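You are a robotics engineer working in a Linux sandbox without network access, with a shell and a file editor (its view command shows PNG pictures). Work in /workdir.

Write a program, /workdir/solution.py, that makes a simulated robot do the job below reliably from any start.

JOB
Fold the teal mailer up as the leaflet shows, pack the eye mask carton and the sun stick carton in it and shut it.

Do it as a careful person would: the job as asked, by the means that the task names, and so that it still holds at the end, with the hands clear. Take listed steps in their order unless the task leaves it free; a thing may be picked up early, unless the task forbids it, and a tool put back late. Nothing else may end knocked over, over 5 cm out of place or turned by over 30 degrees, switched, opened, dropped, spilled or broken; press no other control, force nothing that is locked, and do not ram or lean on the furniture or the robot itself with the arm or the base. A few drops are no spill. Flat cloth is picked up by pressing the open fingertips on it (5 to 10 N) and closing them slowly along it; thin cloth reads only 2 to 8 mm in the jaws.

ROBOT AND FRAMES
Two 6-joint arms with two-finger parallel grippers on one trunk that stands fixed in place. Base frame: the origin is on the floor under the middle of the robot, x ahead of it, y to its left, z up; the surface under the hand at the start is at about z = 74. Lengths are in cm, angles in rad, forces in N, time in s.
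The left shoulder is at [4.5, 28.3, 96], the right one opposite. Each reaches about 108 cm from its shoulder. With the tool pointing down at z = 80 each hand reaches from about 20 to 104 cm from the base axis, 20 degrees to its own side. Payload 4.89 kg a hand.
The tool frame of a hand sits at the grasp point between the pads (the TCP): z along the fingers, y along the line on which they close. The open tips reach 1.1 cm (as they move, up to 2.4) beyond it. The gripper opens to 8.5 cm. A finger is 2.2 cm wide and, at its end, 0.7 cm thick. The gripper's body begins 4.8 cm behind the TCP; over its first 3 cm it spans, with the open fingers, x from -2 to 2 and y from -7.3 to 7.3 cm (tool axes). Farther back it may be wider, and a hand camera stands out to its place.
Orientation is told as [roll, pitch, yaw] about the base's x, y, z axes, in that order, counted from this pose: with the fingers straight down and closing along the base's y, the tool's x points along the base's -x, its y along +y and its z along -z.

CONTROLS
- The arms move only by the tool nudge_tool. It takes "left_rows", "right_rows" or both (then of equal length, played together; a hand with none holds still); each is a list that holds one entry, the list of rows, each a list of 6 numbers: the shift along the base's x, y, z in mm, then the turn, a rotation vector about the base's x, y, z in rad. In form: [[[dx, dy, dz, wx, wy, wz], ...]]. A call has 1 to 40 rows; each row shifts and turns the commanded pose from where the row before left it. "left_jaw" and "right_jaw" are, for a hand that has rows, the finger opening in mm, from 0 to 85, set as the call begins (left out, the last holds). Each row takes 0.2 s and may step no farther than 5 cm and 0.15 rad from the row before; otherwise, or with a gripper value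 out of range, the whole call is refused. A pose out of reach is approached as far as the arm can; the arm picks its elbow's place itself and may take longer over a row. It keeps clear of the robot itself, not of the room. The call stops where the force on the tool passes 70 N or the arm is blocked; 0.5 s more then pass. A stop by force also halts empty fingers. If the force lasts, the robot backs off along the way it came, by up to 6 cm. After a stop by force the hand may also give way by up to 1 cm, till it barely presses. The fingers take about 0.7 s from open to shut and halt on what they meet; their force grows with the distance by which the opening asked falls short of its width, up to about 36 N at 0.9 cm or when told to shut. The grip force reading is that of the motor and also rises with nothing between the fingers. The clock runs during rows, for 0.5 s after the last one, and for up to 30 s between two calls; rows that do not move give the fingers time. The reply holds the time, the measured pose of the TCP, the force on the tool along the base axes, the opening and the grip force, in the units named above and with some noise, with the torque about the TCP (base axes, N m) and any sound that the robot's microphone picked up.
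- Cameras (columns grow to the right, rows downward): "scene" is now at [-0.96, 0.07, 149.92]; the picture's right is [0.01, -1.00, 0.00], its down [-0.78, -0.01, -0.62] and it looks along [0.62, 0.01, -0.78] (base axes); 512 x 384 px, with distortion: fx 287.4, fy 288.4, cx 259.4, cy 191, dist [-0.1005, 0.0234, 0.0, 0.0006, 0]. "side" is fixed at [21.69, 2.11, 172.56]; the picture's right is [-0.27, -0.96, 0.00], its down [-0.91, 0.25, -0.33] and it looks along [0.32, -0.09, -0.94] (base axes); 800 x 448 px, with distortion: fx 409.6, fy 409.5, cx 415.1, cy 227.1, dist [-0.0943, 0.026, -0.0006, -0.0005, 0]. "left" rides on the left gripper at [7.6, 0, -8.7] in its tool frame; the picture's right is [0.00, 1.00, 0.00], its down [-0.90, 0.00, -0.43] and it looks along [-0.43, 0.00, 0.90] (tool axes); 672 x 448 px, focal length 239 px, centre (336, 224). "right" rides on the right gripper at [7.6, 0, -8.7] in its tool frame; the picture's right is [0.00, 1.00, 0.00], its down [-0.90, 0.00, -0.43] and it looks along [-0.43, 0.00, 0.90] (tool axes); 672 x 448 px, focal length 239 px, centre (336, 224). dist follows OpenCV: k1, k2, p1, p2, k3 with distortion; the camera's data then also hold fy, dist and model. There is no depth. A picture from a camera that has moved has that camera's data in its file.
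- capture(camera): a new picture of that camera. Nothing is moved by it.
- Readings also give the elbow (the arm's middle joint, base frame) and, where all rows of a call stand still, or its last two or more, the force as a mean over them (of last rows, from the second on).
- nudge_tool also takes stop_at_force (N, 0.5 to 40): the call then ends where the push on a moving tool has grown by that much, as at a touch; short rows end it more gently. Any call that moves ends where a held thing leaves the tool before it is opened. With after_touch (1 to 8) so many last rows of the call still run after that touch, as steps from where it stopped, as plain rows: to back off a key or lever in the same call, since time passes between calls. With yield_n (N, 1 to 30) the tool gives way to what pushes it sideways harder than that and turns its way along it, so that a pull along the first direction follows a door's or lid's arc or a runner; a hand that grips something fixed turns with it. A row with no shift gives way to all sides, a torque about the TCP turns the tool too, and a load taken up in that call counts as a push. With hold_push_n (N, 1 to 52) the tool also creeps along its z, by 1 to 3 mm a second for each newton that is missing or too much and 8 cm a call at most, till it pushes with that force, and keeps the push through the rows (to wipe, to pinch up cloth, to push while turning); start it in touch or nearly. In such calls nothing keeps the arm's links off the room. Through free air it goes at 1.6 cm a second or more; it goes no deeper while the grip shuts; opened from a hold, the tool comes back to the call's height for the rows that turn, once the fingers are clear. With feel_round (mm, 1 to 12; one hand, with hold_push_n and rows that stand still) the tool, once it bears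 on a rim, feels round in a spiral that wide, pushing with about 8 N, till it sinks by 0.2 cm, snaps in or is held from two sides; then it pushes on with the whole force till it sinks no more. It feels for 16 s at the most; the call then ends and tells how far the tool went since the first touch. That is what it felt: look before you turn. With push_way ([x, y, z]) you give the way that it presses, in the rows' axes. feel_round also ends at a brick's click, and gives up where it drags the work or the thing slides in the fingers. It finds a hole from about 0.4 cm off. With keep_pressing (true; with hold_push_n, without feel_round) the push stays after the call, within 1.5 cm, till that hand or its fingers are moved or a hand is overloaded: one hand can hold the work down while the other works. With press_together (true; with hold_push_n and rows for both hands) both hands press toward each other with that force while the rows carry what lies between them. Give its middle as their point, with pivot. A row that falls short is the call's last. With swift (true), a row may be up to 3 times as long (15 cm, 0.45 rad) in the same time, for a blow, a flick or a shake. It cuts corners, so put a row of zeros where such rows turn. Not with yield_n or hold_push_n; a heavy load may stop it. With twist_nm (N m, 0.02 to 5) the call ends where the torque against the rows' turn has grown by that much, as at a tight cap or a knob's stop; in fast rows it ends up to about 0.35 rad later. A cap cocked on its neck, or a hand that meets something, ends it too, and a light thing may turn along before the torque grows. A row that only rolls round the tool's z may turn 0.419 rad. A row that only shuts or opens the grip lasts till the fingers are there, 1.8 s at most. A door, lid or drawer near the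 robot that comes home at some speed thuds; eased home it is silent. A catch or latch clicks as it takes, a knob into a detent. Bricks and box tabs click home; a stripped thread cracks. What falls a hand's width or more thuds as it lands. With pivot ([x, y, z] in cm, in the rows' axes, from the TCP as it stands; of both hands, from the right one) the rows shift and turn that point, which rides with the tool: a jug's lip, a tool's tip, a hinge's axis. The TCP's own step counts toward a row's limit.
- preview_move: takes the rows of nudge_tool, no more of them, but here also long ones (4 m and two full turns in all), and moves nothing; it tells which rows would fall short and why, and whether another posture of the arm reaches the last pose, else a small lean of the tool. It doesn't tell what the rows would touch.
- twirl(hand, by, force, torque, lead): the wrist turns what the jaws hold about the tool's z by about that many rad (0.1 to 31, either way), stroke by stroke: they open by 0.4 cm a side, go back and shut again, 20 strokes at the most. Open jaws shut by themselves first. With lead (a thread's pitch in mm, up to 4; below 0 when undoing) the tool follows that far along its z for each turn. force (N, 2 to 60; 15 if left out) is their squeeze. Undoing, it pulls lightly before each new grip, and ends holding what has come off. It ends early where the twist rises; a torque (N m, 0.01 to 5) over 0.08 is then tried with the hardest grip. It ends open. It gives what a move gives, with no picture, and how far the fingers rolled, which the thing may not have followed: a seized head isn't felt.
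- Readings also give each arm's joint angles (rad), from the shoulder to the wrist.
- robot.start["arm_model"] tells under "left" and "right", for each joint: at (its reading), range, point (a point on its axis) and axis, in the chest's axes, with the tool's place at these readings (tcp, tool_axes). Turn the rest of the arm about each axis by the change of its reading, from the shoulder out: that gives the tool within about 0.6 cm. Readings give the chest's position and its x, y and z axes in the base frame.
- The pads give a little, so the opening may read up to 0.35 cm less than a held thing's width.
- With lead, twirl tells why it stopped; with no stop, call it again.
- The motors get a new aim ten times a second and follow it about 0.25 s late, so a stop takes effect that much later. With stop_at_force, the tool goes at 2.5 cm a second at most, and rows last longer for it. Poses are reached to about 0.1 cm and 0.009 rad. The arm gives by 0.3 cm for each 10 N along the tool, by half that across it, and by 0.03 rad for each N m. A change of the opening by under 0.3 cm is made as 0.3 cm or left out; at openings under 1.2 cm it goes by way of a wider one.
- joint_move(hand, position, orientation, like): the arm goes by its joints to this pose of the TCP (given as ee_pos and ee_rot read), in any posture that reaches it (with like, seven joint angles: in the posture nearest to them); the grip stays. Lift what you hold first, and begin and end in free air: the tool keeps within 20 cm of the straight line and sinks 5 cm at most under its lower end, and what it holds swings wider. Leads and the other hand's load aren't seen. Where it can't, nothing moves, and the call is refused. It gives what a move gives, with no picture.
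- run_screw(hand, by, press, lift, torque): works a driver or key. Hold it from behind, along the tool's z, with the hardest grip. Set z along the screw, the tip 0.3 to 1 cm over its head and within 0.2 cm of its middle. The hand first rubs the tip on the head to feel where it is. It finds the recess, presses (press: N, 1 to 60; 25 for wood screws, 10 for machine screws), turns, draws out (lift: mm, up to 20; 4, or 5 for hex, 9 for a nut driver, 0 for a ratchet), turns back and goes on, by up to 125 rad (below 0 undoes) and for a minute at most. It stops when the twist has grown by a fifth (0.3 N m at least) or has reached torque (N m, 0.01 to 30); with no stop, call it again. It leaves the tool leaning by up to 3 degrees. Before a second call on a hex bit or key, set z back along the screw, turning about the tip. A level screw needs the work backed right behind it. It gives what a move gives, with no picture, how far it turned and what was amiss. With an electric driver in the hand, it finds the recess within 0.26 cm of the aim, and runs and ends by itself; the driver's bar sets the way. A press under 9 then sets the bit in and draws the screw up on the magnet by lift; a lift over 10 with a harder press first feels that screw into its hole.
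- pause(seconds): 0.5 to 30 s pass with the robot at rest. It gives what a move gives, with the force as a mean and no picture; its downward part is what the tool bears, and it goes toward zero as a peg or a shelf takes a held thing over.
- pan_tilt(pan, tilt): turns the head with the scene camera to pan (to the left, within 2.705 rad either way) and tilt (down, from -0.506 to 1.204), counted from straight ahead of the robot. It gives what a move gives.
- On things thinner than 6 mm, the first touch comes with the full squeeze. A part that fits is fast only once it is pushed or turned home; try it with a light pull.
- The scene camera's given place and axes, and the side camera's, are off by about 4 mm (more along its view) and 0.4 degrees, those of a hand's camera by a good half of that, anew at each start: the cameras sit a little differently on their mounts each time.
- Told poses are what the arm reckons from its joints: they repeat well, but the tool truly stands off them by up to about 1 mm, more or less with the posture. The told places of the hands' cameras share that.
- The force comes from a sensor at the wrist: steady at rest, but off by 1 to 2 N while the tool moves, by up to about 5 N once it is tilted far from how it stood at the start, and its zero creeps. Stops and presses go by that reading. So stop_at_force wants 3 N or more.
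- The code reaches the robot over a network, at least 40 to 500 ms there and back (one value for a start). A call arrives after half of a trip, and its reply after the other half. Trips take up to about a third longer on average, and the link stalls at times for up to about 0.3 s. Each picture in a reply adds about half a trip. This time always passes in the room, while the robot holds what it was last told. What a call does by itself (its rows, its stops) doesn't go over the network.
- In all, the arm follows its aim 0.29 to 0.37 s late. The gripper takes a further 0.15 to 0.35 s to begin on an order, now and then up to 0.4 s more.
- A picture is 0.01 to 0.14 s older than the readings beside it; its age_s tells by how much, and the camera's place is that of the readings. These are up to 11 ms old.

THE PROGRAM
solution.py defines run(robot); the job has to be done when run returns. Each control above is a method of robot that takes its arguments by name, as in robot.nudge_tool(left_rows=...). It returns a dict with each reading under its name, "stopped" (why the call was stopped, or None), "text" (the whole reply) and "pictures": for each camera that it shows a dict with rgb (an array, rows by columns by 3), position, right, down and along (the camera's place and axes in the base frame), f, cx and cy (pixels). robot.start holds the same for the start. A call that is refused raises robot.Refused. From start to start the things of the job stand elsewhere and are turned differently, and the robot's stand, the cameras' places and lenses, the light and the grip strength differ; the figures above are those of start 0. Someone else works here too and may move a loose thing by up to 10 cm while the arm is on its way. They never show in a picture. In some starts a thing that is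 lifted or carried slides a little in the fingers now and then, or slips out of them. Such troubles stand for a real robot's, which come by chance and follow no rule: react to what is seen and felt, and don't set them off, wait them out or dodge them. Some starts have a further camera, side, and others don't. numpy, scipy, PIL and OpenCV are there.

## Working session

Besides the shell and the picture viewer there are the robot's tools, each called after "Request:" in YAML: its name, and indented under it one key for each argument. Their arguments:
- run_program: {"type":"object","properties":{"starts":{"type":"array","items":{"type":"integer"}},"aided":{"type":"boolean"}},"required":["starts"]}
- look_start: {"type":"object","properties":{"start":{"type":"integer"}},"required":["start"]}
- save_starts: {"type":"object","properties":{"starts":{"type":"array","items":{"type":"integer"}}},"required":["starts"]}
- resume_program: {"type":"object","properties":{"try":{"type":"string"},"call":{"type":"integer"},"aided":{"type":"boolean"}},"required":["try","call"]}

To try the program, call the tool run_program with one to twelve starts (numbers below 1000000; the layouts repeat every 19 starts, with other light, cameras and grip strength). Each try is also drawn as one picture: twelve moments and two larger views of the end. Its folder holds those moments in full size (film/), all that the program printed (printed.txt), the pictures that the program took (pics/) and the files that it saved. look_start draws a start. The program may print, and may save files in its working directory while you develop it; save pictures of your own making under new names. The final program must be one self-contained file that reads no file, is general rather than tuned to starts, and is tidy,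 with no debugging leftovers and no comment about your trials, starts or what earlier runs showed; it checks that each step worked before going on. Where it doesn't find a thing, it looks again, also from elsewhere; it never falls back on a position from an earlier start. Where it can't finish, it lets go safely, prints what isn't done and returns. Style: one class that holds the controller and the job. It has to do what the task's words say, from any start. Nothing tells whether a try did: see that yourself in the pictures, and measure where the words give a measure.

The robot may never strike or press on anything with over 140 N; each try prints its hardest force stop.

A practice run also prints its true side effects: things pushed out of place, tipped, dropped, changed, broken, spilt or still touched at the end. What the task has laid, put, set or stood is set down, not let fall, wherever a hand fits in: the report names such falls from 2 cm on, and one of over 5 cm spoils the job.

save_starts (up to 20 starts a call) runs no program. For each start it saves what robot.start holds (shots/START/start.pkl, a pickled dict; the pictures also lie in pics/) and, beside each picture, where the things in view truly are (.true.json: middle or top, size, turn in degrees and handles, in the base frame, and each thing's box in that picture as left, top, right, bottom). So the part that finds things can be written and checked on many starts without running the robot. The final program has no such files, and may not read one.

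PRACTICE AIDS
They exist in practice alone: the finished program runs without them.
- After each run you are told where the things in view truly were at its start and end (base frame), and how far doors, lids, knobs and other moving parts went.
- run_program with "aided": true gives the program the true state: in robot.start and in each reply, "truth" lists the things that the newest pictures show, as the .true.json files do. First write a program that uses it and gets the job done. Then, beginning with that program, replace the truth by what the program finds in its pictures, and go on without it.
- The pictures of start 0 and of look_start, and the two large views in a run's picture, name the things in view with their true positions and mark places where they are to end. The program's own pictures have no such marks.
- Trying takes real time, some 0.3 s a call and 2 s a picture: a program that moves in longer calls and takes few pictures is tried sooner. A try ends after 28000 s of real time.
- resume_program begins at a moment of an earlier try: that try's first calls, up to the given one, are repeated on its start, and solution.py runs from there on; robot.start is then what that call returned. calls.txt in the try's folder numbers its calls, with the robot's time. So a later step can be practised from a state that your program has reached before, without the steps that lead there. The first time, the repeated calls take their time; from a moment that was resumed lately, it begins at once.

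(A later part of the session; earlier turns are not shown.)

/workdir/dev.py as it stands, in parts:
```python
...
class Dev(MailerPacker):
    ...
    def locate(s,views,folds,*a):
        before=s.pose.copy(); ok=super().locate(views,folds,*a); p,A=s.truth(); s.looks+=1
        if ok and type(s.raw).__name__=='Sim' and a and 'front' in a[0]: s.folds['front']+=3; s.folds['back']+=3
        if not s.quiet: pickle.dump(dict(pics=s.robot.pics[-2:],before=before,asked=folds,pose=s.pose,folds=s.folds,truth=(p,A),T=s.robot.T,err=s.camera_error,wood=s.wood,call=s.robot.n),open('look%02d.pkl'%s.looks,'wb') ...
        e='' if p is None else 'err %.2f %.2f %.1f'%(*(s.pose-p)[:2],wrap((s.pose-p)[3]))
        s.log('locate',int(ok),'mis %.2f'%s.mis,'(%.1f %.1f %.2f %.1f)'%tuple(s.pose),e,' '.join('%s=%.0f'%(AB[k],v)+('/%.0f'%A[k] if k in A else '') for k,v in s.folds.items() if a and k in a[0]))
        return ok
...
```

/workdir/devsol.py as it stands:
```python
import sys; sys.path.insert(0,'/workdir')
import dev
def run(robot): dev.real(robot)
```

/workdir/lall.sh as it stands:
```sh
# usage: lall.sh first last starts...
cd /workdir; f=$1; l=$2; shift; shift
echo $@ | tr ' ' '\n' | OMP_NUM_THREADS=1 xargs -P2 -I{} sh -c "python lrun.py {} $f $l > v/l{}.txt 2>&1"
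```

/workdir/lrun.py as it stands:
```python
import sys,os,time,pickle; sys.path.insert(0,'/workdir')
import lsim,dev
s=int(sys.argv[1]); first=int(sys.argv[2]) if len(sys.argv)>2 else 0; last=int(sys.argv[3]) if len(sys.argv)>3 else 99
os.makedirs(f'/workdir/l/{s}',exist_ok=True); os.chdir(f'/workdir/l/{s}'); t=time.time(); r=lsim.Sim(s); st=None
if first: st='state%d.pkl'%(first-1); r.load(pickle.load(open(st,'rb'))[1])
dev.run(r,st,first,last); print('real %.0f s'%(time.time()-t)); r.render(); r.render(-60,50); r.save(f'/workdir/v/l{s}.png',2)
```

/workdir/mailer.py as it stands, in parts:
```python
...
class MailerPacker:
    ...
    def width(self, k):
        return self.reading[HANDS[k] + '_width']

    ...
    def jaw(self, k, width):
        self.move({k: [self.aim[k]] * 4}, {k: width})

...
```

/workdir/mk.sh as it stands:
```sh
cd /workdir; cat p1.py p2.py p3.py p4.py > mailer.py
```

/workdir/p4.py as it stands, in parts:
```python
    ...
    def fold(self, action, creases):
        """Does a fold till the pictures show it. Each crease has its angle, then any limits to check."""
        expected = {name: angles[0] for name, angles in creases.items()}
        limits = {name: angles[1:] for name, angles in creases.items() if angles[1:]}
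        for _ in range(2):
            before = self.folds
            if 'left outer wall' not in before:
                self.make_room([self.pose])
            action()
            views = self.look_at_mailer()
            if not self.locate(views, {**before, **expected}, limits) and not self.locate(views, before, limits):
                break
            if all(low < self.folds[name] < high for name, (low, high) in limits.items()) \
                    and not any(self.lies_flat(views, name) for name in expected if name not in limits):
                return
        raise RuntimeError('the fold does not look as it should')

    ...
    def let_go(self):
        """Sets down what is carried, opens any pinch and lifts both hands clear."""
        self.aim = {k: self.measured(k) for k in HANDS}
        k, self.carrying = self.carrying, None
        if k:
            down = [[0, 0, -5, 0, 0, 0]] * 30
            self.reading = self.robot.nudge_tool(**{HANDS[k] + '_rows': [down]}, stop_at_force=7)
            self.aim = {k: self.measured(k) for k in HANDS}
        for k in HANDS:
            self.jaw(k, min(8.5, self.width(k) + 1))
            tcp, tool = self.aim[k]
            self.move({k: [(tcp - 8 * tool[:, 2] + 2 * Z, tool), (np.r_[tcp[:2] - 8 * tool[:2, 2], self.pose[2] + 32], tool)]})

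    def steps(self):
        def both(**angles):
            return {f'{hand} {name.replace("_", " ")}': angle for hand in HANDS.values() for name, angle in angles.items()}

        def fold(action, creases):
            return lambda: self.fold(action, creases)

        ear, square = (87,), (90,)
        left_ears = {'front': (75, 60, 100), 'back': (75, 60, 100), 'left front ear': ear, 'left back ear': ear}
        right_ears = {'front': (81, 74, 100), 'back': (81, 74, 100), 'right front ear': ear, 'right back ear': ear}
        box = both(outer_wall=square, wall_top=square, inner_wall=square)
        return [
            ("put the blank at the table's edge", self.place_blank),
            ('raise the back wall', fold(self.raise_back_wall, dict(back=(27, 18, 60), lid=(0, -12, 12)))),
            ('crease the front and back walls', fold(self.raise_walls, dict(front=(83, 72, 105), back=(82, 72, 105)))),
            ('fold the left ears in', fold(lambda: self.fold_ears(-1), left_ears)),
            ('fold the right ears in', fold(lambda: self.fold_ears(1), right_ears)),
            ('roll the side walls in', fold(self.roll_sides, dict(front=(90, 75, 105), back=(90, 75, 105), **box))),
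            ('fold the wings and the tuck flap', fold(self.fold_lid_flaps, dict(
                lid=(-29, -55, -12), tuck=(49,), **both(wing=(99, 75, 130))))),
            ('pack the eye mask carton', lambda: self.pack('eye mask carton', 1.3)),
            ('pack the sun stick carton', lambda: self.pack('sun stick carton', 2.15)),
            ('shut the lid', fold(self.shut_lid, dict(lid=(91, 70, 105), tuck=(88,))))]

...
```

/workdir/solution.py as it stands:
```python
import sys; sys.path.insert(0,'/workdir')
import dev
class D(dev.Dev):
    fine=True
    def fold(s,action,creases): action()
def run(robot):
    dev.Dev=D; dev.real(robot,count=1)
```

```bash
cd /workdir && python - <<'E'
p=open('p4.py').read()
p=p.replace('''            self.jaw(k, min(8.5, self.width(k) + 1))
            tcp, tool = self.aim[k]
''','''            if self.width(k) > .12:
                self.jaw(k, min(8.5, self.width(k) + 1))
            tcp, tool = self.aim[k]
''')
open('p4.py','w').write(p)
E
sh mk.sh; cp devsol.py solution.py; time sh lall.sh 0 99 14 0 9 3; for s in 14 0 9 3; do echo == $s; awk '/== 4/{f=1} f' v/l$s.txt | cut -c1-210; done
```

```text
== 14
[85 t169] == 4 fold the right ears in Fmax 32 2
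##  F=87 B=86 |  | 
[96 t179] locate 1 mis 0.00 (44.5 0.6 73.99 -92.1) err 0.03 -0.24 -0.1 B=89/87 F=88/87
   call 105 heard: click
   call 129 heard: click
[141 t249] locate 1 mis 0.00 (52.2 0.0 73.99 -90.0) err -0.14 -0.00 0.0 B=88/86 F=89/86
[141 t249] == 5 roll the side walls in Fmax 16 16
##  F=86 B=86 |  | 
[176 t330] locate 1 mis 0.00 (51.2 0.1 73.99 -90.4) err -0.43 0.12 -0.4 lid=-32/-28 Lw=106/102 Rw=105/102
[176 t330] == 6 fold the wings and the tuck flap Fmax 4 4
##  F=85 tuck=55 lid=-28 B=85 | Lw~l.box:3.2 | 
[181 t337] picked eye mask carton -1 [ 55.93  37.67 100.  ] w 5.19
[188 t349] locate 1 mis 0.00 (50.5 0.2 73.99 -89.4) err -0.49 0.11 -0.2 lid=-34/-29
[188 t349] packed eye mask carton True [50.93  0.57 75.2 ]
[188 t349] == 7 pack the eye mask carton Fmax 4 0
##  F=85 tuck=54 lid=-29 B=85 |  | 
[193 t355] picked sun stick carton 1 [ 50.84 -29.59 180.  ] w 2.99
[200 t369] locate 1 mis 0.00 (50.6 0.1 73.99 -89.9) err -0.41 0.07 -0.7 lid=-34/-29
[200 t369] packed sun stick carton True [50.17 -0.21 77.  ]
[200 t369] == 8 pack the sun stick carton Fmax 0 1
##  F=85 tuck=54 lid=-29 B=85 |  | 
[217 t405] locate 1 mis 0.00 (50.8 0.1 73.99 -91.6) err -0.19 0.01 -2.4 lid=91/94
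[217 t405] == 9 shut the lid Fmax 21 18
##  F=85 tuck=85 lid=94 B=89 |  | 
The mailer is folded, packed and shut.
real 130 s
== 0
[107 t199] == 4 fold the right ears in Fmax 32 2
##  F=87 B=86 |  | 
[117 t207] locate 1 mis 0.00 (39.4 -0.1 73.99 -91.8) err -0.07 -0.06 0.2 B=89/86 F=89/87
   call 127 heard: click
   call 150 heard: click
[162 t278] locate 1 mis 0.00 (47.3 0.1 73.99 -90.0) err -0.11 0.08 -0.1 B=89/86 F=89/86
[162 t278] == 5 roll the side walls in Fmax 16 16
##  F=86 B=86 |  | !right joint2 0.11 !left joint2 0.10
[197 t358] locate 1 mis 0.00 (46.4 0.2 73.99 -90.8) err -0.38 0.09 -0.7 lid=-33/-28 Lw=106/102 Rw=107/102
[197 t358] == 6 fold the wings and the tuck flap Fmax 4 4
##  F=85 tuck=55 lid=-28 B=85 | Lw~l.box:3.3 | 
[202 t364] picked eye mask carton -1 [48.1  32.05  0.  ] w 5.19
[209 t378] locate 1 mis 0.00 (45.7 0.2 73.99 -89.6) err -0.46 0.04 -0.2 lid=-35/-29
[209 t378] packed eye mask carton True [46.08  0.51 75.2 ]
[209 t378] == 7 pack the eye mask carton Fmax 3 0
##  F=85 tuck=54 lid=-29 B=85 |  | 
[214 t384] picked sun stick carton 1 [ 52.77 -31.31  15.  ] w 2.99
[221 t398] locate 1 mis 0.00 (45.7 0.2 73.99 -89.7) err -0.44 0.08 -0.3 lid=-36/-29
[221 t398] packed sun stick carton True [45.35 -0.13 77.  ]
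[221 t398] == 8 pack the sun stick carton Fmax 0 1
##  F=85 tuck=54 lid=-29 B=85 |  | 
[238 t434] locate 1 mis 0.01 (46.3 0.1 73.99 -89.0) err 0.10 -0.03 0.1 lid=91/94
[238 t434] == 9 shut the lid Fmax 21 18
##  F=85 tuck=85 lid=94 B=89 |  | 
The mailer is folded, packed and shut.
real 141 s
== 9
[86 t170] == 4 fold the right ears in Fmax 32 2
##  F=87 B=86 |  | 
[96 t179] locate 1 mis 0.00 (59.3 -0.3 73.99 -91.8) err -0.04 -0.10 0.2 B=89/86 F=88/87
   call 105 heard: click
   call 129 heard: click
[141 t249] locate 1 mis 0.00 (64.5 0.0 73.99 -89.9) err -0.08 0.01 0.0 B=89/86 F=89/86
[141 t249] == 5 roll the side walls in Fmax 16 16
##  F=86 B=86 |  | 
[176 t329] locate 1 mis 0.00 (63.4 0.1 73.99 -90.4) err -0.46 0.04 -0.5 lid=-34/-28 Lw=107/102 Rw=107/103
[176 t329] == 6 fold the wings and the tuck flap Fmax 4 4
##  F=85 tuck=55 lid=-28 B=85 | Lw~l.box:3.2 | 
[181 t338] picked eye mask carton -1 [72.94 41.5  43.01] w 5.19
[188 t352] locate 1 mis 0.00 (62.8 0.1 73.99 -89.8) err -0.43 0.05 -0.9 lid=-35/-29
[188 t352] packed eye mask carton True [63.14  0.6  75.2 ]
[188 t352] == 7 pack the eye mask carton Fmax 4 0
##  F=85 tuck=54 lid=-29 B=85 |  | 
[193 t357] picked sun stick carton 1 [ 81.82 -34.16  24.99] w 2.99
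[200 t372] locate 1 mis 0.00 (62.7 0.0 73.99 -89.3) err -0.48 0.01 -0.4 lid=-36/-29
[200 t372] packed sun stick carton True [62.45 -0.28 77.  ]
[200 t372] == 8 pack the sun stick carton Fmax 0 1
##  F=85 tuck=54 lid=-29 B=85 |  | 
[217 t408] locate 1 mis 0.00 (63.3 0.0 73.99 -88.2) err -0.00 0.06 -0.0 lid=91/93
[217 t408] == 9 shut the lid Fmax 22 18
##  F=85 tuck=87 lid=93 B=90 |  | 
The mailer is folded, packed and shut.
real 128 s
== 3
[86 t171] == 4 fold the right ears in Fmax 32 2
##  F=87 B=86 |  | 
[97 t181] locate 1 mis 0.00 (39.5 -0.4 73.99 -92.4) err 0.03 0.02 -0.4 B=87/87 F=87/87
[102 t183] locate 1 mis 0.01 (39.5 -0.3 73.99 -92.4) err 0.05 0.02 -0.5 B=91/90 F=90/89
   call 112 heard: click
   call 135 heard: click
[147 t254] locate 1 mis 0.00 (47.2 0.1 73.99 -89.6) err -0.07 0.10 0.3 B=87/86 F=88/86
[147 t254] FLAT left wall top
[158 t264] locate 1 mis 0.00 (39.7 0.1 73.99 -91.8) err 0.18 0.04 0.1 B=88/86 F=112/86
[160 t265] locate 1 mis 0.00 (39.7 0.2 73.99 -91.8) err 0.18 0.05 0.1 B=88/86 F=117/86
[167 t271] locate 1 mis 0.00 (39.4 0.2 73.99 -91.7) err 0.21 0.04 0.2 B=88/86 F=116/86
[169 t273] locate 1 mis 0.00 (39.4 0.2 73.99 -91.7) err 0.20 0.05 0.2 B=88/86 F=119/86
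[176 t279] locate 1 mis 0.00 (39.4 0.3 73.99 -91.6) err 0.19 0.04 0.3 B=87/86 F=122/85
[178 t280] locate 1 mis 0.00 (39.4 0.3 73.99 -91.7) err 0.20 0.07 0.2 B=87/86 F=124/85
[185 t286] locate 1 mis 0.00 (39.4 0.4 73.99 -91.8) err 0.18 0.05 0.1 B=87/85 F=120/85
[187 t288] locate 1 mis 0.00 (39.4 0.4 73.99 -91.8) err 0.19 0.06 0.1 B=87/85 F=119/85
[192 t293] == 5 roll the side walls in Fmax 16 16
##  F=85 B=85 |  | !right joint2 0.10 !left joint2 0.10
Stopped: the front and back walls could not be held upright. Not done: roll the side walls in; fold the wings and the tuck flap; pack the eye mask carton; pack the sun stick carton; shut the lid
real 86 s
real	4m19.036s
user	8m2.542s
sys	0m1.453s
```

```bash
cd /workdir && python - <<'E'
p=open('p4.py').read()
p=p.replace("for name in expected if name not in limits):","for name in expected if name.endswith(('ear', 'tuck'))):")
p=p.replace("dict(front=(90, 75, 105), back=(90, 75, 105), **box)","dict(front=square, back=square, **box)")
open('p4.py','w').write(p)
E
sh mk.sh; python lrun.py 3 5 99 | cut -c1-200; mkdir -p old/041; cp p?.py old/041/
```

```text
[11 t181] locate 1 mis 0.00 (39.5 -0.4 73.99 -92.4) err 0.03 0.02 -0.4 B=87/87 F=87/87
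[16 t183] locate 1 mis 0.01 (39.5 -0.3 73.99 -92.4) err 0.03 0.04 -0.4 B=90/90 F=90/89
   call 26 heard: click
   call 49 heard: click
[61 t254] locate 1 mis 0.25 (46.7 0.2 73.99 -89.9) err -0.56 0.23 -0.1 
[61 t254] == 5 roll the side walls in Fmax 16 16
##  F=86 B=86 |  | !right joint2 0.10 !left joint2 0.10
[96 t334] locate 1 mis 0.02 (45.9 0.5 73.99 -90.0) err -0.58 0.23 -0.1 lid=-37/-28 Lw=103/102 Rw=104/102
[96 t334] == 6 fold the wings and the tuck flap Fmax 4 4
##  F=85 tuck=55 lid=-28 B=85 | Lw~l.box:3.3 | 
[101 t340] picked eye mask carton -1 [ 51.67  33.37 172.01] w 5.19
[108 t354] locate 1 mis 0.02 (45.0 0.3 73.99 -89.1) err -0.63 0.05 -0.1 lid=-40/-29
[108 t354] packed eye mask carton True [45.6   0.82 75.2 ]
[108 t354] == 7 pack the eye mask carton Fmax 4 0
##  F=85 tuck=54 lid=-29 B=85 |  | 
[113 t362] picked sun stick carton 1 [ 45.65 -44.25 110.99] w 2.99
[120 t376] locate 1 mis 0.02 (45.0 0.5 73.99 -89.1) err -0.61 0.24 -0.1 lid=-40/-29
[120 t376] packed sun stick carton True [44.7  0.3 77. ]
[120 t376] == 8 pack the sun stick carton Fmax 0 1
##  F=85 tuck=54 lid=-29 B=85 |  | 
[137 t411] locate 0 mis 0.35 (45.0 0.5 73.99 -89.1) err -1.27 0.30 -3.6 lid=-40/58
[137 t411] locate 1 mis 0.00 (46.3 0.5 73.99 -85.3) err 0.03 0.26 0.2 lid=56/58
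[154 t448] locate 0 mis 0.30 (46.3 0.5 73.99 -85.3) err -1.20 0.37 0.1 lid=56/59
[154 t448] locate 1 mis 0.00 (47.6 0.3 73.99 -85.5) err 0.05 0.24 -0.1 lid=57/59
[154 t448] == 9 shut the lid Fmax 21 30
##  F=91 tuck=48 lid=59 B=91 |  | 
Stopped: the fold does not look as it should. Not done: shut the lid
real 109 s
```

```bash
cd /workdir && python - <<'E'
p=open('p4.py').read()
p=p.replace("dict(front=square, back=square, **box)","dict(front=(90, 75, 105), back=(90, 75, 105), **box)")
open('p4.py','w').write(p)
p=open('dev.py').read()
p=p.replace("and a and 'front' in a[0]: s.folds","and a and 'front' in a[0] and 'left outer wall' not in folds: s.folds")
open('dev.py','w').write(p)
E
sh mk.sh; python lrun.py 3 5 99 | cut -c1-200 | tail -14; cp p?.py old/041/; cat solution.py
```

```text
[108 t354] locate 1 mis 0.00 (46.0 0.2 73.99 -89.2) err -0.09 0.09 0.2 lid=-27/-29
[108 t354] packed eye mask carton True [46.12  0.53 75.2 ]
[108 t354] == 7 pack the eye mask carton Fmax 3 0
##  F=85 tuck=54 lid=-29 B=85 |  | 
[113 t362] picked sun stick carton 1 [ 45.64 -44.24 110.99] w 2.99
[120 t376] locate 1 mis 0.00 (46.1 0.2 73.99 -89.3) err -0.09 0.09 0.1 lid=-27/-29
[120 t376] packed sun stick carton True [45.75  0.17 77.  ]
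[120 t376] == 8 pack the sun stick carton Fmax 0 1
##  F=85 tuck=54 lid=-29 B=85 |  | 
[137 t411] locate 1 mis 0.00 (46.0 0.3 73.99 -89.4) err -0.15 0.18 0.0 lid=91/94
[137 t411] == 9 shut the lid Fmax 21 19
##  F=85 tuck=85 lid=94 B=89 |  | 
The mailer is folded, packed and shut.
real 96 s
import sys; sys.path.insert(0,'/workdir')
import dev
def run(robot): dev.real(robot)
```

Request:
run_program:
  starts: [19,22,24,27,23,25,26,29,30,34,36,37]
  aided: true

```text
start 19: the program ran to its end; ended at 285 s after 145 calls; force stops 0; side effects: none; picture: runs/041_start19/film.png
truly, at the start (base frame, cm): teal mailer middle [68.3, 2.4, 74.1], turned 125.0 degrees; eye mask carton middle [48.5, 26.8, 74.9], turned -162.0 degrees; teal mailer inside top [68.0, 2.2, 74.3], turned 125.0 degrees; sun stick carton middle [52.6, -31.4, 74.9], turned -165.0 degrees; pink rugby ball middle [72.5, 37.0, 79.6], turned 93.0 degrees; teal mailer left lid wing middle [61.6, -15.0, 74.1], turned to 0.0 degrees (shut 90.0, open 0.0); teal mailer left back ear middle [68.5, -11.1, 74.1], turned to 0.0 degrees (shut 90.0, open 0.0); teal mailer right front ear middle [68.2, 16.0, 74.1], turned to -0.0 degrees (shut 90.0, open 0.0); teal mailer left inner wall middle [79.2, -12.9, 74.1], turned to -0.0 degrees (shut 90.0, open 0.0); teal mailer right inner wall middle [57.5, 17.8, 74.1], turned to -0.0 degrees (shut 90.0, open 0.0); teal mailer left wall top middle [77.3, -10.3, 74.1], turned to -0.0 degrees (shut 90.0, open 0.0); teal mailer right wall top middle [59.3, 15.2, 74.1], turned to -0.0 degrees (shut 90.0, open 0.0); teal mailer left outer wall middle [75.4, -7.6, 74.1], turned to -0.0 degrees (shut 90.0, open 0.0); teal mailer tuck flap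 middle [49.7, -10.8, 74.1], turned to -0.0 degrees (shut 90.0, open 0.0); teal mailer right outer wall middle [61.2, 12.5, 74.1], turned to -0.0 degrees (shut 90.0, open 0.0); teal mailer lid middle [55.6, -6.5, 74.1], turned to -0.0 degrees (shut 90.0, open 0.0)
truly, at the end (base frame, cm): teal mailer middle [36.2, -1.8, 78.6], turned -89.0 degrees; eye mask carton middle [48.6, 32.4, 74.9], turned -180.0 degrees; teal mailer inside top [36.5, -1.8, 78.3], turned -89.0 degrees; sun stick carton middle [52.6, -31.4, 74.9], turned -165.0 degrees; teal mailer left front ear middle [37.3, 7.3, 83.1], turned to 86.5 degrees (shut 90.0, open 0.0); teal mailer front wall middle [36.2, -1.8, 84.8], turned to 76.4 degrees (shut 90.0, open 0.0); teal mailer right front ear middle [37.7, -11.0, 83.1], turned to 83.9 degrees (shut 90.0, open 0.0); teal mailer left outer wall middle [36.0, 10.5, 78.6], turned to 0.9 degrees (shut 90.0, open 0.0); teal mailer left wall top middle [36.0, 13.8, 78.6], turned to -0.8 degrees (shut 90.0, open 0.0); teal mailer tuck flap middle [52.8, -1.5, 82.5], turned to 23.7 degrees (shut 90.0, open 0.0); teal mailer left inner wall middle [35.9, 16.9, 78.6], turned to 0.7 degrees (shut 90.0, open 0.0); teal mailer right lid wing middle [48.1, -11.9, 77.2], turned to 1.4 degrees (shut 90.0, open 0.0); teal mailer right wall top middle [36.4, -17.4, 78.6], turned to -0.2 degrees (shut 90.0, open 0.0); teal mailer right inner wall middle [36.5, -20.6, 78.6], turned to -0.1 degrees (shut 90.0, open 0.0); teal mailer right outer wall middle [36.4, -14.1, 78.6], turned to -0.1 degrees (shut 90.0, open 0.0); teal mailer left back ear middle [41.0, 7.3, 76.3], turned to 87.4 degrees (shut 90.0, open 0.0)
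truly, parts that move: teal mailer left lid wing turns from 90 (shut) to 0 (open) degrees: 0 at the start, -0.2 to 0 on the way, -0.2 at the end; teal mailer left back ear turns from 90 (shut) to 0 (open) degrees: 0 at the start, -8.8 to 151.4 on the way, 87.4 at the end; teal mailer right front ear turns from 90 (shut) to 0 (open) degrees: -0 at the start, -7 to 145.7 on the way, 83.9 at the end; teal mailer left inner wall turns from 90 (shut) to 0 (open) degrees: -0 at the start, -0.2 to 1 on the way, 0.7 at the end; teal mailer right inner wall turns from 90 (shut) to 0 (open) degrees: -0 at the start, -0.1 to -0 on the way, -0.1 at the end; teal mailer left wall top turns from 90 (shut) to 0 (open) degrees: -0 at the start, -0.9 to -0 on the way, -0.8 at the end; teal mailer right wall top turns from 90 (shut) to 0 (open) degrees: -0 at the start, -0.2 to 0.1 on the way, -0.2 at the end; teal mailer left outer wall turns from 90 (shut) to 0 (open) degrees: -0 at the start, -0 to 3.6 on the way, 0.9 at the end
Stopped: the front and back walls could not be held upright. Not done: roll the side walls in; fold the wings and the tuck flap; pack the eye mask carton; pack the sun stick carton; shut the lid

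start 22: the program ran to its end; ended at 486 s after 222 calls; force stops 0; side effects: none; picture: runs/041_start22/film.png
truly, at the start (base frame, cm): teal mailer middle [53.3, -21.0, 74.1], turned -67.0 degrees; eye mask carton middle [51.3, 33.3, 74.9], turned -8.0 degrees; teal mailer inside top [53.7, -20.8, 74.3], turned -67.0 degrees; sun stick carton middle [45.8, -44.2, 74.9], turned 111.0 degrees; teal mailer left back ear middle [56.1, -7.8, 74.1], turned to 0.0 degrees (shut 90.0, open 0.0); teal mailer left lid wing middle [63.6, -5.4, 74.1], turned to 0.0 degrees (shut 90.0, open 0.0); teal mailer left inner wall middle [46.0, -3.7, 74.1], turned to -0.0 degrees (shut 90.0, open 0.0); teal mailer right inner wall middle [60.6, -38.3, 74.1], turned to -0.0 degrees (shut 90.0, open 0.0); teal mailer left wall top middle [47.3, -6.6, 74.1], turned to -0.0 degrees (shut 90.0, open 0.0); teal mailer left outer wall middle [48.5, -9.7, 74.1], turned to -0.0 degrees (shut 90.0, open 0.0); teal mailer right wall top middle [59.3, -35.4, 74.1], turned to -0.0 degrees (shut 90.0, open 0.0); teal mailer right outer wall middle [58.1, -32.3, 74.1], turned to -0.0 degrees (shut 90.0, open 0.0); teal mailer right front ear middle [50.5, -34.2, 74.1], turned to -0.0 degrees (shut 90.0, open 0.0); teal mailer right back ear middle [64.7, -28.3, 74.1], turned to 0.0 degrees (shut 90.0, open 0.0); teal mailer lid middle [67.6, -15.0, 74.1], turned to -0.0 degrees (shut 90.0, open 0.0); teal mailer back wall middle [60.5, -17.9, 74.1], turned to -0.0 degrees (shut 90.0, open 0.0)
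truly, at the end (base frame, cm): teal mailer middle [48.3, 0.0, 74.1], turned -90.0 degrees; eye mask carton middle [48.1, 0.5, 75.2], turned -90.0 degrees; teal mailer inside top [48.7, 0.0, 74.3], turned -90.0 degrees; sun stick carton middle [48.1, -0.2, 77.0], turned 90.0 degrees; teal mailer left wall top middle [48.2, 9.0, 80.1], turned to 87.9 degrees (shut 90.0, open 0.0); teal mailer right wall top middle [48.3, -9.0, 80.1], turned to 84.3 degrees (shut 90.0, open 0.0); teal mailer left lid wing middle [48.4, 7.9, 77.7], turned to 96.5 degrees (shut 90.0, open 0.0); teal mailer left outer wall middle [48.2, 9.3, 77.1], turned to 89.5 degrees (shut 90.0, open 0.0); teal mailer left back ear middle [50.9, 9.0, 76.9], turned to 89.4 degrees (shut 90.0, open 0.0); teal mailer left inner wall middle [48.2, 8.6, 77.2], turned to 91.4 degrees (shut 90.0, open 0.0); teal mailer right back ear middle [51.0, -9.0, 76.9], turned to 89.4 degrees (shut 90.0, open 0.0); teal mailer right lid wing middle [48.4, -7.9, 77.7], turned to 98.5 degrees (shut 90.0, open 0.0); teal mailer left front ear middle [45.4, 9.0, 77.0], turned to 89.4 degrees (shut 90.0, open 0.0); teal mailer right outer wall middle [48.3, -9.4, 77.1], turned to 89.5 degrees (shut 90.0, open 0.0); teal mailer right inner wall middle [48.3, -8.7, 77.3], turned to 95.0 degrees (shut 90.0, open 0.0); teal mailer lid middle [48.3, 0.0, 79.8], turned to 91.5 degrees (shut 90.0, open 0.0)
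truly, parts that move: teal mailer left back ear turns from 90 (shut) to 0 (open) degrees: 0 at the start, -8.4 to 147.6 on the way, 89.4 at the end; teal mailer left lid wing turns from 90 (shut) to 0 (open) degrees: 0 at the start, 0 to 163.5 on the way, 96.5 at the end; teal mailer left inner wall turns from 90 (shut) to 0 (open) degrees: -0 at the start, -0.3 to 106.9 on the way, 91.4 at the end; teal mailer right inner wall turns from 90 (shut) to 0 (open) degrees: -0 at the start, -0 to 109.4 on the way, 95 at the end; teal mailer left wall top turns from 90 (shut) to 0 (open) degrees: -0 at the start, -0.9 to 99.1 on the way, 87.9 at the end; teal mailer left outer wall turns from 90 (shut) to 0 (open) degrees: -0 at the start, -0.1 to 90.1 on the way, 89.5 at the end; teal mailer right wall top turns from 90 (shut) to 0 (open) degrees: -0 at the start, -0 to 98.7 on the way, 84.3 at the end; teal mailer right outer wall turns from 90 (shut) to 0 (open) degrees: -0 at the start, -0 to 90.3 on the way, 89.5 at the end
The mailer is folded, packed and shut.

start 24: the program ran to its end; ended at 518 s after 232 calls; force stops 0; side effects: none; picture: runs/041_start24/film.png
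truly, at the start (base frame, cm): teal mailer middle [75.2, 5.3, 74.1], turned -147.0 degrees; eye mask carton middle [64.4, 45.2, 74.9], turned 180.0 degrees; teal mailer inside top [75.5, 4.9, 74.3], turned -147.0 degrees; sun stick carton middle [63.7, -21.8, 74.9], turned 166.0 degrees; pink rugby ball middle [87.5, 42.0, 79.6], turned 93.0 degrees; teal mailer right back ear middle [70.2, -7.3, 74.1], turned to 0.0 degrees (shut 90.0, open 0.0); teal mailer right inner wall middle [59.6, -5.1, 74.1], turned to -0.0 degrees (shut 90.0, open 0.0); teal mailer right lid wing middle [75.2, -13.4, 74.1], turned to 0.0 degrees (shut 90.0, open 0.0); teal mailer right wall top middle [62.2, -3.3, 74.1], turned to -0.0 degrees (shut 90.0, open 0.0); teal mailer left front ear middle [80.3, 17.8, 74.1], turned to -0.0 degrees (shut 90.0, open 0.0); teal mailer right outer wall middle [65.0, -1.5, 74.1], turned to -0.0 degrees (shut 90.0, open 0.0); teal mailer front wall middle [70.9, 11.8, 74.1], turned to 0.0 degrees (shut 90.0, open 0.0); teal mailer right front ear middle [61.7, 5.6, 74.1], turned to -0.0 degrees (shut 90.0, open 0.0); teal mailer back wall middle [79.6, -1.3, 74.1], turned to -0.0 degrees (shut 90.0, open 0.0); teal mailer lid middle [83.8, -7.7, 74.1], turned to -0.0 degrees (shut 90.0, open 0.0); teal mailer tuck flap middle [87.8, -13.8, 74.1], turned to -0.0 degrees (shut 90.0, open 0.0)
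truly, at the end (base frame, cm): teal mailer middle [62.3, -0.3, 74.1], turned -89.0 degrees; eye mask carton middle [62.4, 0.0, 75.2], turned 91.0 degrees; teal mailer inside top [62.7, -0.3, 74.3], turned -89.0 degrees; sun stick carton middle [62.3, -1.1, 77.0], turned -88.0 degrees; teal mailer left wall top middle [62.2, 8.7, 80.0], turned to 94.7 degrees (shut 90.0, open 0.0); teal mailer right wall top middle [62.4, -9.3, 80.1], turned to 82.5 degrees (shut 90.0, open 0.0); teal mailer left lid wing middle [62.4, 7.6, 77.7], turned to 97.5 degrees (shut 90.0, open 0.0); teal mailer left outer wall middle [62.2, 9.1, 77.1], turned to 89.6 degrees (shut 90.0, open 0.0); teal mailer left back ear middle [64.9, 8.8, 76.9], turned to 89.4 degrees (shut 90.0, open 0.0); teal mailer left inner wall middle [62.2, 8.4, 77.1], turned to 84.6 degrees (shut 90.0, open 0.0); teal mailer right back ear middle [65.1, -9.3, 76.9], turned to 89.4 degrees (shut 90.0, open 0.0); teal mailer right lid wing middle [62.5, -8.2, 77.7], turned to 96.5 degrees (shut 90.0, open 0.0); teal mailer left front ear middle [59.4, 8.7, 77.0], turned to 89.4 degrees (shut 90.0, open 0.0); teal mailer right outer wall middle [62.4, -9.6, 77.1], turned to 89.6 degrees (shut 90.0, open 0.0); teal mailer right inner wall middle [62.4, -8.9, 77.3], turned to 96.7 degrees (shut 90.0, open 0.0); teal mailer lid middle [62.3, -0.3, 79.8], turned to 91.5 degrees (shut 90.0, open 0.0)
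truly, parts that move: teal mailer right back ear turns from 90 (shut) to 0 (open) degrees: 0 at the start, -6.7 to 144.3 on the way, 89.4 at the end; teal mailer right inner wall turns from 90 (shut) to 0 (open) degrees: -0 at the start, -0 to 109.5 on the way, 96.7 at the end; teal mailer right lid wing turns from 90 (shut) to 0 (open) degrees: 0 at the start, 0 to 163.1 on the way, 96.5 at the end; teal mailer right wall top turns from 90 (shut) to 0 (open) degrees: -0 at the start, -0 to 98.6 on the way, 82.5 at the end; teal mailer left front ear turns from 90 (shut) to 0 (open) degrees: -0 at the start, -8 to 150.6 on the way, 89.4 at the end; teal mailer right outer wall turns from 90 (shut) to 0 (open) degrees: -0 at the start, -0 to 90.3 on the way, 89.6 at the end; teal mailer front wall turns from 90 (shut) to 0 (open) degrees: 0 at the start, 0 to 138.7 on the way, 89.1 at the end; teal mailer right front ear turns from 90 (shut) to 0 (open) degrees: -0 at the start, -8 to 146 on the way, 89.4 at the end
The mailer is folded, packed and shut.

start 27: the program ran to its end; ended at 593 s after 257 calls; force stops 0; side effects: none; picture: runs/041_start27/film.png
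truly, at the start (base frame, cm): teal mailer middle [63.5, -6.2, 74.1], turned 164.0 degrees; eye mask carton middle [52.2, 21.9, 74.9], turned -156.0 degrees; teal mailer inside top [63.4, -6.6, 74.3], turned 164.0 degrees; sun stick carton middle [75.3, -36.8, 74.9], turned -71.0 degrees; teal mailer tuck flap middle [57.1, -28.2, 74.1], turned to -0.0 degrees (shut 90.0, open 0.0); teal mailer left lid wing middle [69.1, -24.0, 74.1], turned to 0.0 degrees (shut 90.0, open 0.0); teal mailer lid middle [59.2, -21.1, 74.1], turned to -0.0 degrees (shut 90.0, open 0.0); teal mailer right front ear middle [55.0, 4.3, 74.1], turned to -0.0 degrees (shut 90.0, open 0.0); teal mailer left back ear middle [72.0, -16.7, 74.1], turned to 0.0 degrees (shut 90.0, open 0.0); teal mailer back wall middle [61.3, -13.8, 74.1], turned to -0.0 degrees (shut 90.0, open 0.0); teal mailer right lid wing middle [49.2, -18.2, 74.1], turned to 0.0 degrees (shut 90.0, open 0.0); teal mailer right wall top middle [48.5, -1.9, 74.1], turned to -0.0 degrees (shut 90.0, open 0.0); teal mailer right inner wall middle [45.5, -1.0, 74.1], turned to -0.0 degrees (shut 90.0, open 0.0); teal mailer right outer wall middle [51.7, -2.8, 74.1], turned to -0.0 degrees (shut 90.0, open 0.0); teal mailer front wall middle [65.7, 1.3, 74.1], turned to 0.0 degrees (shut 90.0, open 0.0); teal mailer right back ear middle [50.7, -10.5, 74.1], turned to 0.0 degrees (shut 90.0, open 0.0)
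truly, at the end (base frame, cm): teal mailer middle [52.7, -0.4, 74.1], turned -89.0 degrees; eye mask carton middle [52.2, -0.6, 75.2], turned 93.0 degrees; teal mailer inside top [53.1, -0.4, 74.3], turned -89.0 degrees; sun stick carton middle [52.6, -1.2, 77.0], turned -88.0 degrees; teal mailer left wall top middle [52.4, 8.6, 80.0], turned to 94.8 degrees (shut 90.0, open 0.0); teal mailer right wall top middle [52.9, -9.5, 80.1], turned to 86.1 degrees (shut 90.0, open 0.0); teal mailer left lid wing middle [52.6, 7.5, 77.7], turned to 98.5 degrees (shut 90.0, open 0.0); teal mailer left outer wall middle [52.4, 8.9, 77.1], turned to 89.6 degrees (shut 90.0, open 0.0); teal mailer left back ear middle [55.2, 8.6, 76.9], turned to 89.4 degrees (shut 90.0, open 0.0); teal mailer left inner wall middle [52.5, 8.2, 77.1], turned to 84.5 degrees (shut 90.0, open 0.0); teal mailer right back ear middle [55.6, -9.4, 76.9], turned to 89.4 degrees (shut 90.0, open 0.0); teal mailer right lid wing middle [53.0, -8.3, 77.7], turned to 98.2 degrees (shut 90.0, open 0.0); teal mailer left front ear middle [49.6, 8.5, 77.0], turned to 89.4 degrees (shut 90.0, open 0.0); teal mailer right outer wall middle [52.9, -9.8, 77.1], turned to 89.5 degrees (shut 90.0, open 0.0); teal mailer right inner wall middle [52.8, -9.1, 77.2], turned to 93.2 degrees (shut 90.0, open 0.0); teal mailer lid middle [52.7, -0.4, 79.8], turned to 91.5 degrees (shut 90.0, open 0.0)
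truly, parts that move: teal mailer tuck flap turns from 90 (shut) to 0 (open) degrees: -0 at the start, -0 to 105 on the way, 88 at the end; teal mailer left lid wing turns from 90 (shut) to 0 (open) degrees: 0 at the start, 0 to 166.2 on the way, 98.5 at the end; teal mailer lid turns from 90 (shut) to 0 (open) degrees: -0 at the start, -34.5 to 91.5 on the way, 91.5 at the end; teal mailer right front ear turns from 90 (shut) to 0 (open) degrees: -0 at the start, -8.4 to 148.3 on the way, 89.4 at the end; teal mailer left back ear turns from 90 (shut) to 0 (open) degrees: 0 at the start, -6.9 to 145.3 on the way, 89.4 at the end; teal mailer back wall turns from 90 (shut) to 0 (open) degrees: -0 at the start, -0 to 139.5 on the way, 91.3 at the end; teal mailer right lid wing turns from 90 (shut) to 0 (open) degrees: 0 at the start, 0 to 165.7 on the way, 98.2 at the end; teal mailer right wall top turns from 90 (shut) to 0 (open) degrees: -0 at the start, -0 to 99 on the way, 86.1 at the end
The mailer is folded, packed and shut.

start 23: the program ran to its end; ended at 532 s after 222 calls; force stops 0; side effects: none; picture: runs/041_start23/film.png
truly, at the start (base frame, cm): teal mailer middle [65.5, 7.4, 74.1], turned -172.0 degrees; eye mask carton middle [60.9, 43.0, 74.9], turned 121.0 degrees; teal mailer inside top [65.5, 7.0, 74.3], turned -172.0 degrees; sun stick carton middle [60.9, -28.6, 74.9], turned 55.0 degrees; teal mailer right lid wing middle [57.3, -9.4, 74.1], turned to 0.0 degrees (shut 90.0, open 0.0); teal mailer right back ear middle [55.5, -1.8, 74.1], turned to 0.0 degrees (shut 90.0, open 0.0); teal mailer lid middle [67.6, -8.0, 74.1], turned to -0.0 degrees (shut 90.0, open 0.0); teal mailer tuck flap middle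 [68.6, -15.3, 74.1], turned to -0.0 degrees (shut 90.0, open 0.0); teal mailer back wall middle [66.5, -0.4, 74.1], turned to -0.0 degrees (shut 90.0, open 0.0); pink rugby ball middle [82.5, 42.0, 79.6], turned 93.0 degrees; teal mailer right outer wall middle [53.3, 5.7, 74.1], turned to -0.0 degrees (shut 90.0, open 0.0); teal mailer right wall top middle [50.0, 5.2, 74.1], turned to -0.0 degrees (shut 90.0, open 0.0); teal mailer right inner wall middle [46.8, 4.8, 74.1], turned to -0.0 degrees (shut 90.0, open 0.0); teal mailer front wall middle [64.4, 15.1, 74.1], turned to 0.0 degrees (shut 90.0, open 0.0); teal mailer left lid wing middle [77.8, -6.6, 74.1], turned to 0.0 degrees (shut 90.0, open 0.0); teal mailer left front ear middle [75.4, 16.5, 74.1], turned to -0.0 degrees (shut 90.0, open 0.0)
truly, at the end (base frame, cm): teal mailer middle [57.7, -0.2, 74.1], turned -91.0 degrees; eye mask carton middle [57.3, -0.1, 75.2], turned 90.0 degrees; teal mailer inside top [58.1, -0.2, 74.3], turned -91.0 degrees; sun stick carton middle [57.7, -0.4, 77.0], turned 89.0 degrees; teal mailer left wall top middle [57.8, 8.9, 80.0], turned to 94.8 degrees (shut 90.0, open 0.0); teal mailer right wall top middle [57.6, -9.2, 80.1], turned to 82.6 degrees (shut 90.0, open 0.0); teal mailer left lid wing middle [57.9, 7.8, 77.7], turned to 97.3 degrees (shut 90.0, open 0.0); teal mailer left outer wall middle [57.8, 9.2, 77.1], turned to 89.6 degrees (shut 90.0, open 0.0); teal mailer left back ear middle [60.5, 8.8, 76.9], turned to 89.4 degrees (shut 90.0, open 0.0); teal mailer left inner wall middle [57.8, 8.5, 77.1], turned to 84.5 degrees (shut 90.0, open 0.0); teal mailer right back ear middle [60.3, -9.2, 76.9], turned to 89.4 degrees (shut 90.0, open 0.0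); teal mailer right lid wing middle [57.8, -8.0, 77.7], turned to 99.2 degrees (shut 90.0, open 0.0); teal mailer left front ear middle [55.0, 8.9, 77.0], turned to 89.4 degrees (shut 90.0, open 0.0); teal mailer right outer wall middle [57.6, -9.5, 77.1], turned to 89.6 degrees (shut 90.0, open 0.0); teal mailer right inner wall middle [57.6, -8.8, 77.3], turned to 96.7 degrees (shut 90.0, open 0.0); teal mailer lid middle [57.7, -0.2, 79.8], turned to 91.5 degrees (shut 90.0, open 0.0)
truly, parts that move: teal mailer right lid wing turns from 90 (shut) to 0 (open) degrees: 0 at the start, 0 to 167.5 on the way, 99.2 at the end; teal mailer right back ear turns from 90 (shut) to 0 (open) degrees: 0 at the start, -7.8 to 147 on the way, 89.4 at the end; teal mailer lid turns from 90 (shut) to 0 (open) degrees: -0 at the start, -34.9 to 91.5 on the way, 91.5 at the end; teal mailer tuck flap turns from 90 (shut) to 0 (open) degrees: -0 at the start, -0 to 105.1 on the way, 88 at the end; teal mailer back wall turns from 90 (shut) to 0 (open) degrees: -0 at the start, -0.2 to 139.9 on the way, 91.3 at the end; teal mailer right outer wall turns from 90 (shut) to 0 (open) degrees: -0 at the start, -0 to 90.3 on the way, 89.6 at the end; teal mailer right wall top turns from 90 (shut) to 0 (open) degrees: -0 at the start, -0 to 99 on the way, 82.6 at the end; teal mailer right inner wall turns from 90 (shut) to 0 (open) degrees: -0 at the start, -0 to 109.3 on the way, 96.7 at the end
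The mailer is folded, packed and shut.

start 25: the program ran to its end; ended at 544 s after 233 calls; force stops 0; side effects: none; picture: runs/041_start25/film.png
truly, at the start (base frame, cm): teal mailer middle [63.1, -7.5, 74.1], turned -54.0 degrees; eye mask carton middle [64.4, 24.6, 74.9], turned -125.0 degrees; teal mailer inside top [63.4, -7.3, 74.3], turned -54.0 degrees; sun stick carton middle [61.1, -32.4, 74.9], turned -83.0 degrees; teal mailer left inner wall middle [52.1, 7.7, 74.1], turned to -0.0 degrees (shut 90.0, open 0.0); teal mailer left wall top middle [54.0, 5.2, 74.1], turned to -0.0 degrees (shut 90.0, open 0.0); teal mailer left back ear middle [62.8, 6.0, 74.1], turned to 0.0 degrees (shut 90.0, open 0.0); teal mailer left outer wall middle [55.9, 2.5, 74.1], turned to -0.0 degrees (shut 90.0, open 0.0); teal mailer left lid wing middle [69.6, 10.0, 74.1], turned to 0.0 degrees (shut 90.0, open 0.0); teal mailer right front ear middle [63.3, -21.0, 74.1], turned to -0.0 degrees (shut 90.0, open 0.0); teal mailer right inner wall middle [74.1, -22.7, 74.1], turned to -0.0 degrees (shut 90.0, open 0.0); teal mailer right wall top middle [72.2, -20.1, 74.1], turned to -0.0 degrees (shut 90.0, open 0.0); teal mailer left front ear middle [50.3, -3.0, 74.1], turned to -0.0 degrees (shut 90.0, open 0.0); teal mailer right outer wall middle [70.3, -17.5, 74.1], turned to -0.0 degrees (shut 90.0, open 0.0); teal mailer back wall middle [69.5, -2.9, 74.1], turned to -0.0 degrees (shut 90.0, open 0.0); teal mailer lid middle [75.7, 1.6, 74.1], turned to -0.0 degrees (shut 90.0, open 0.0)
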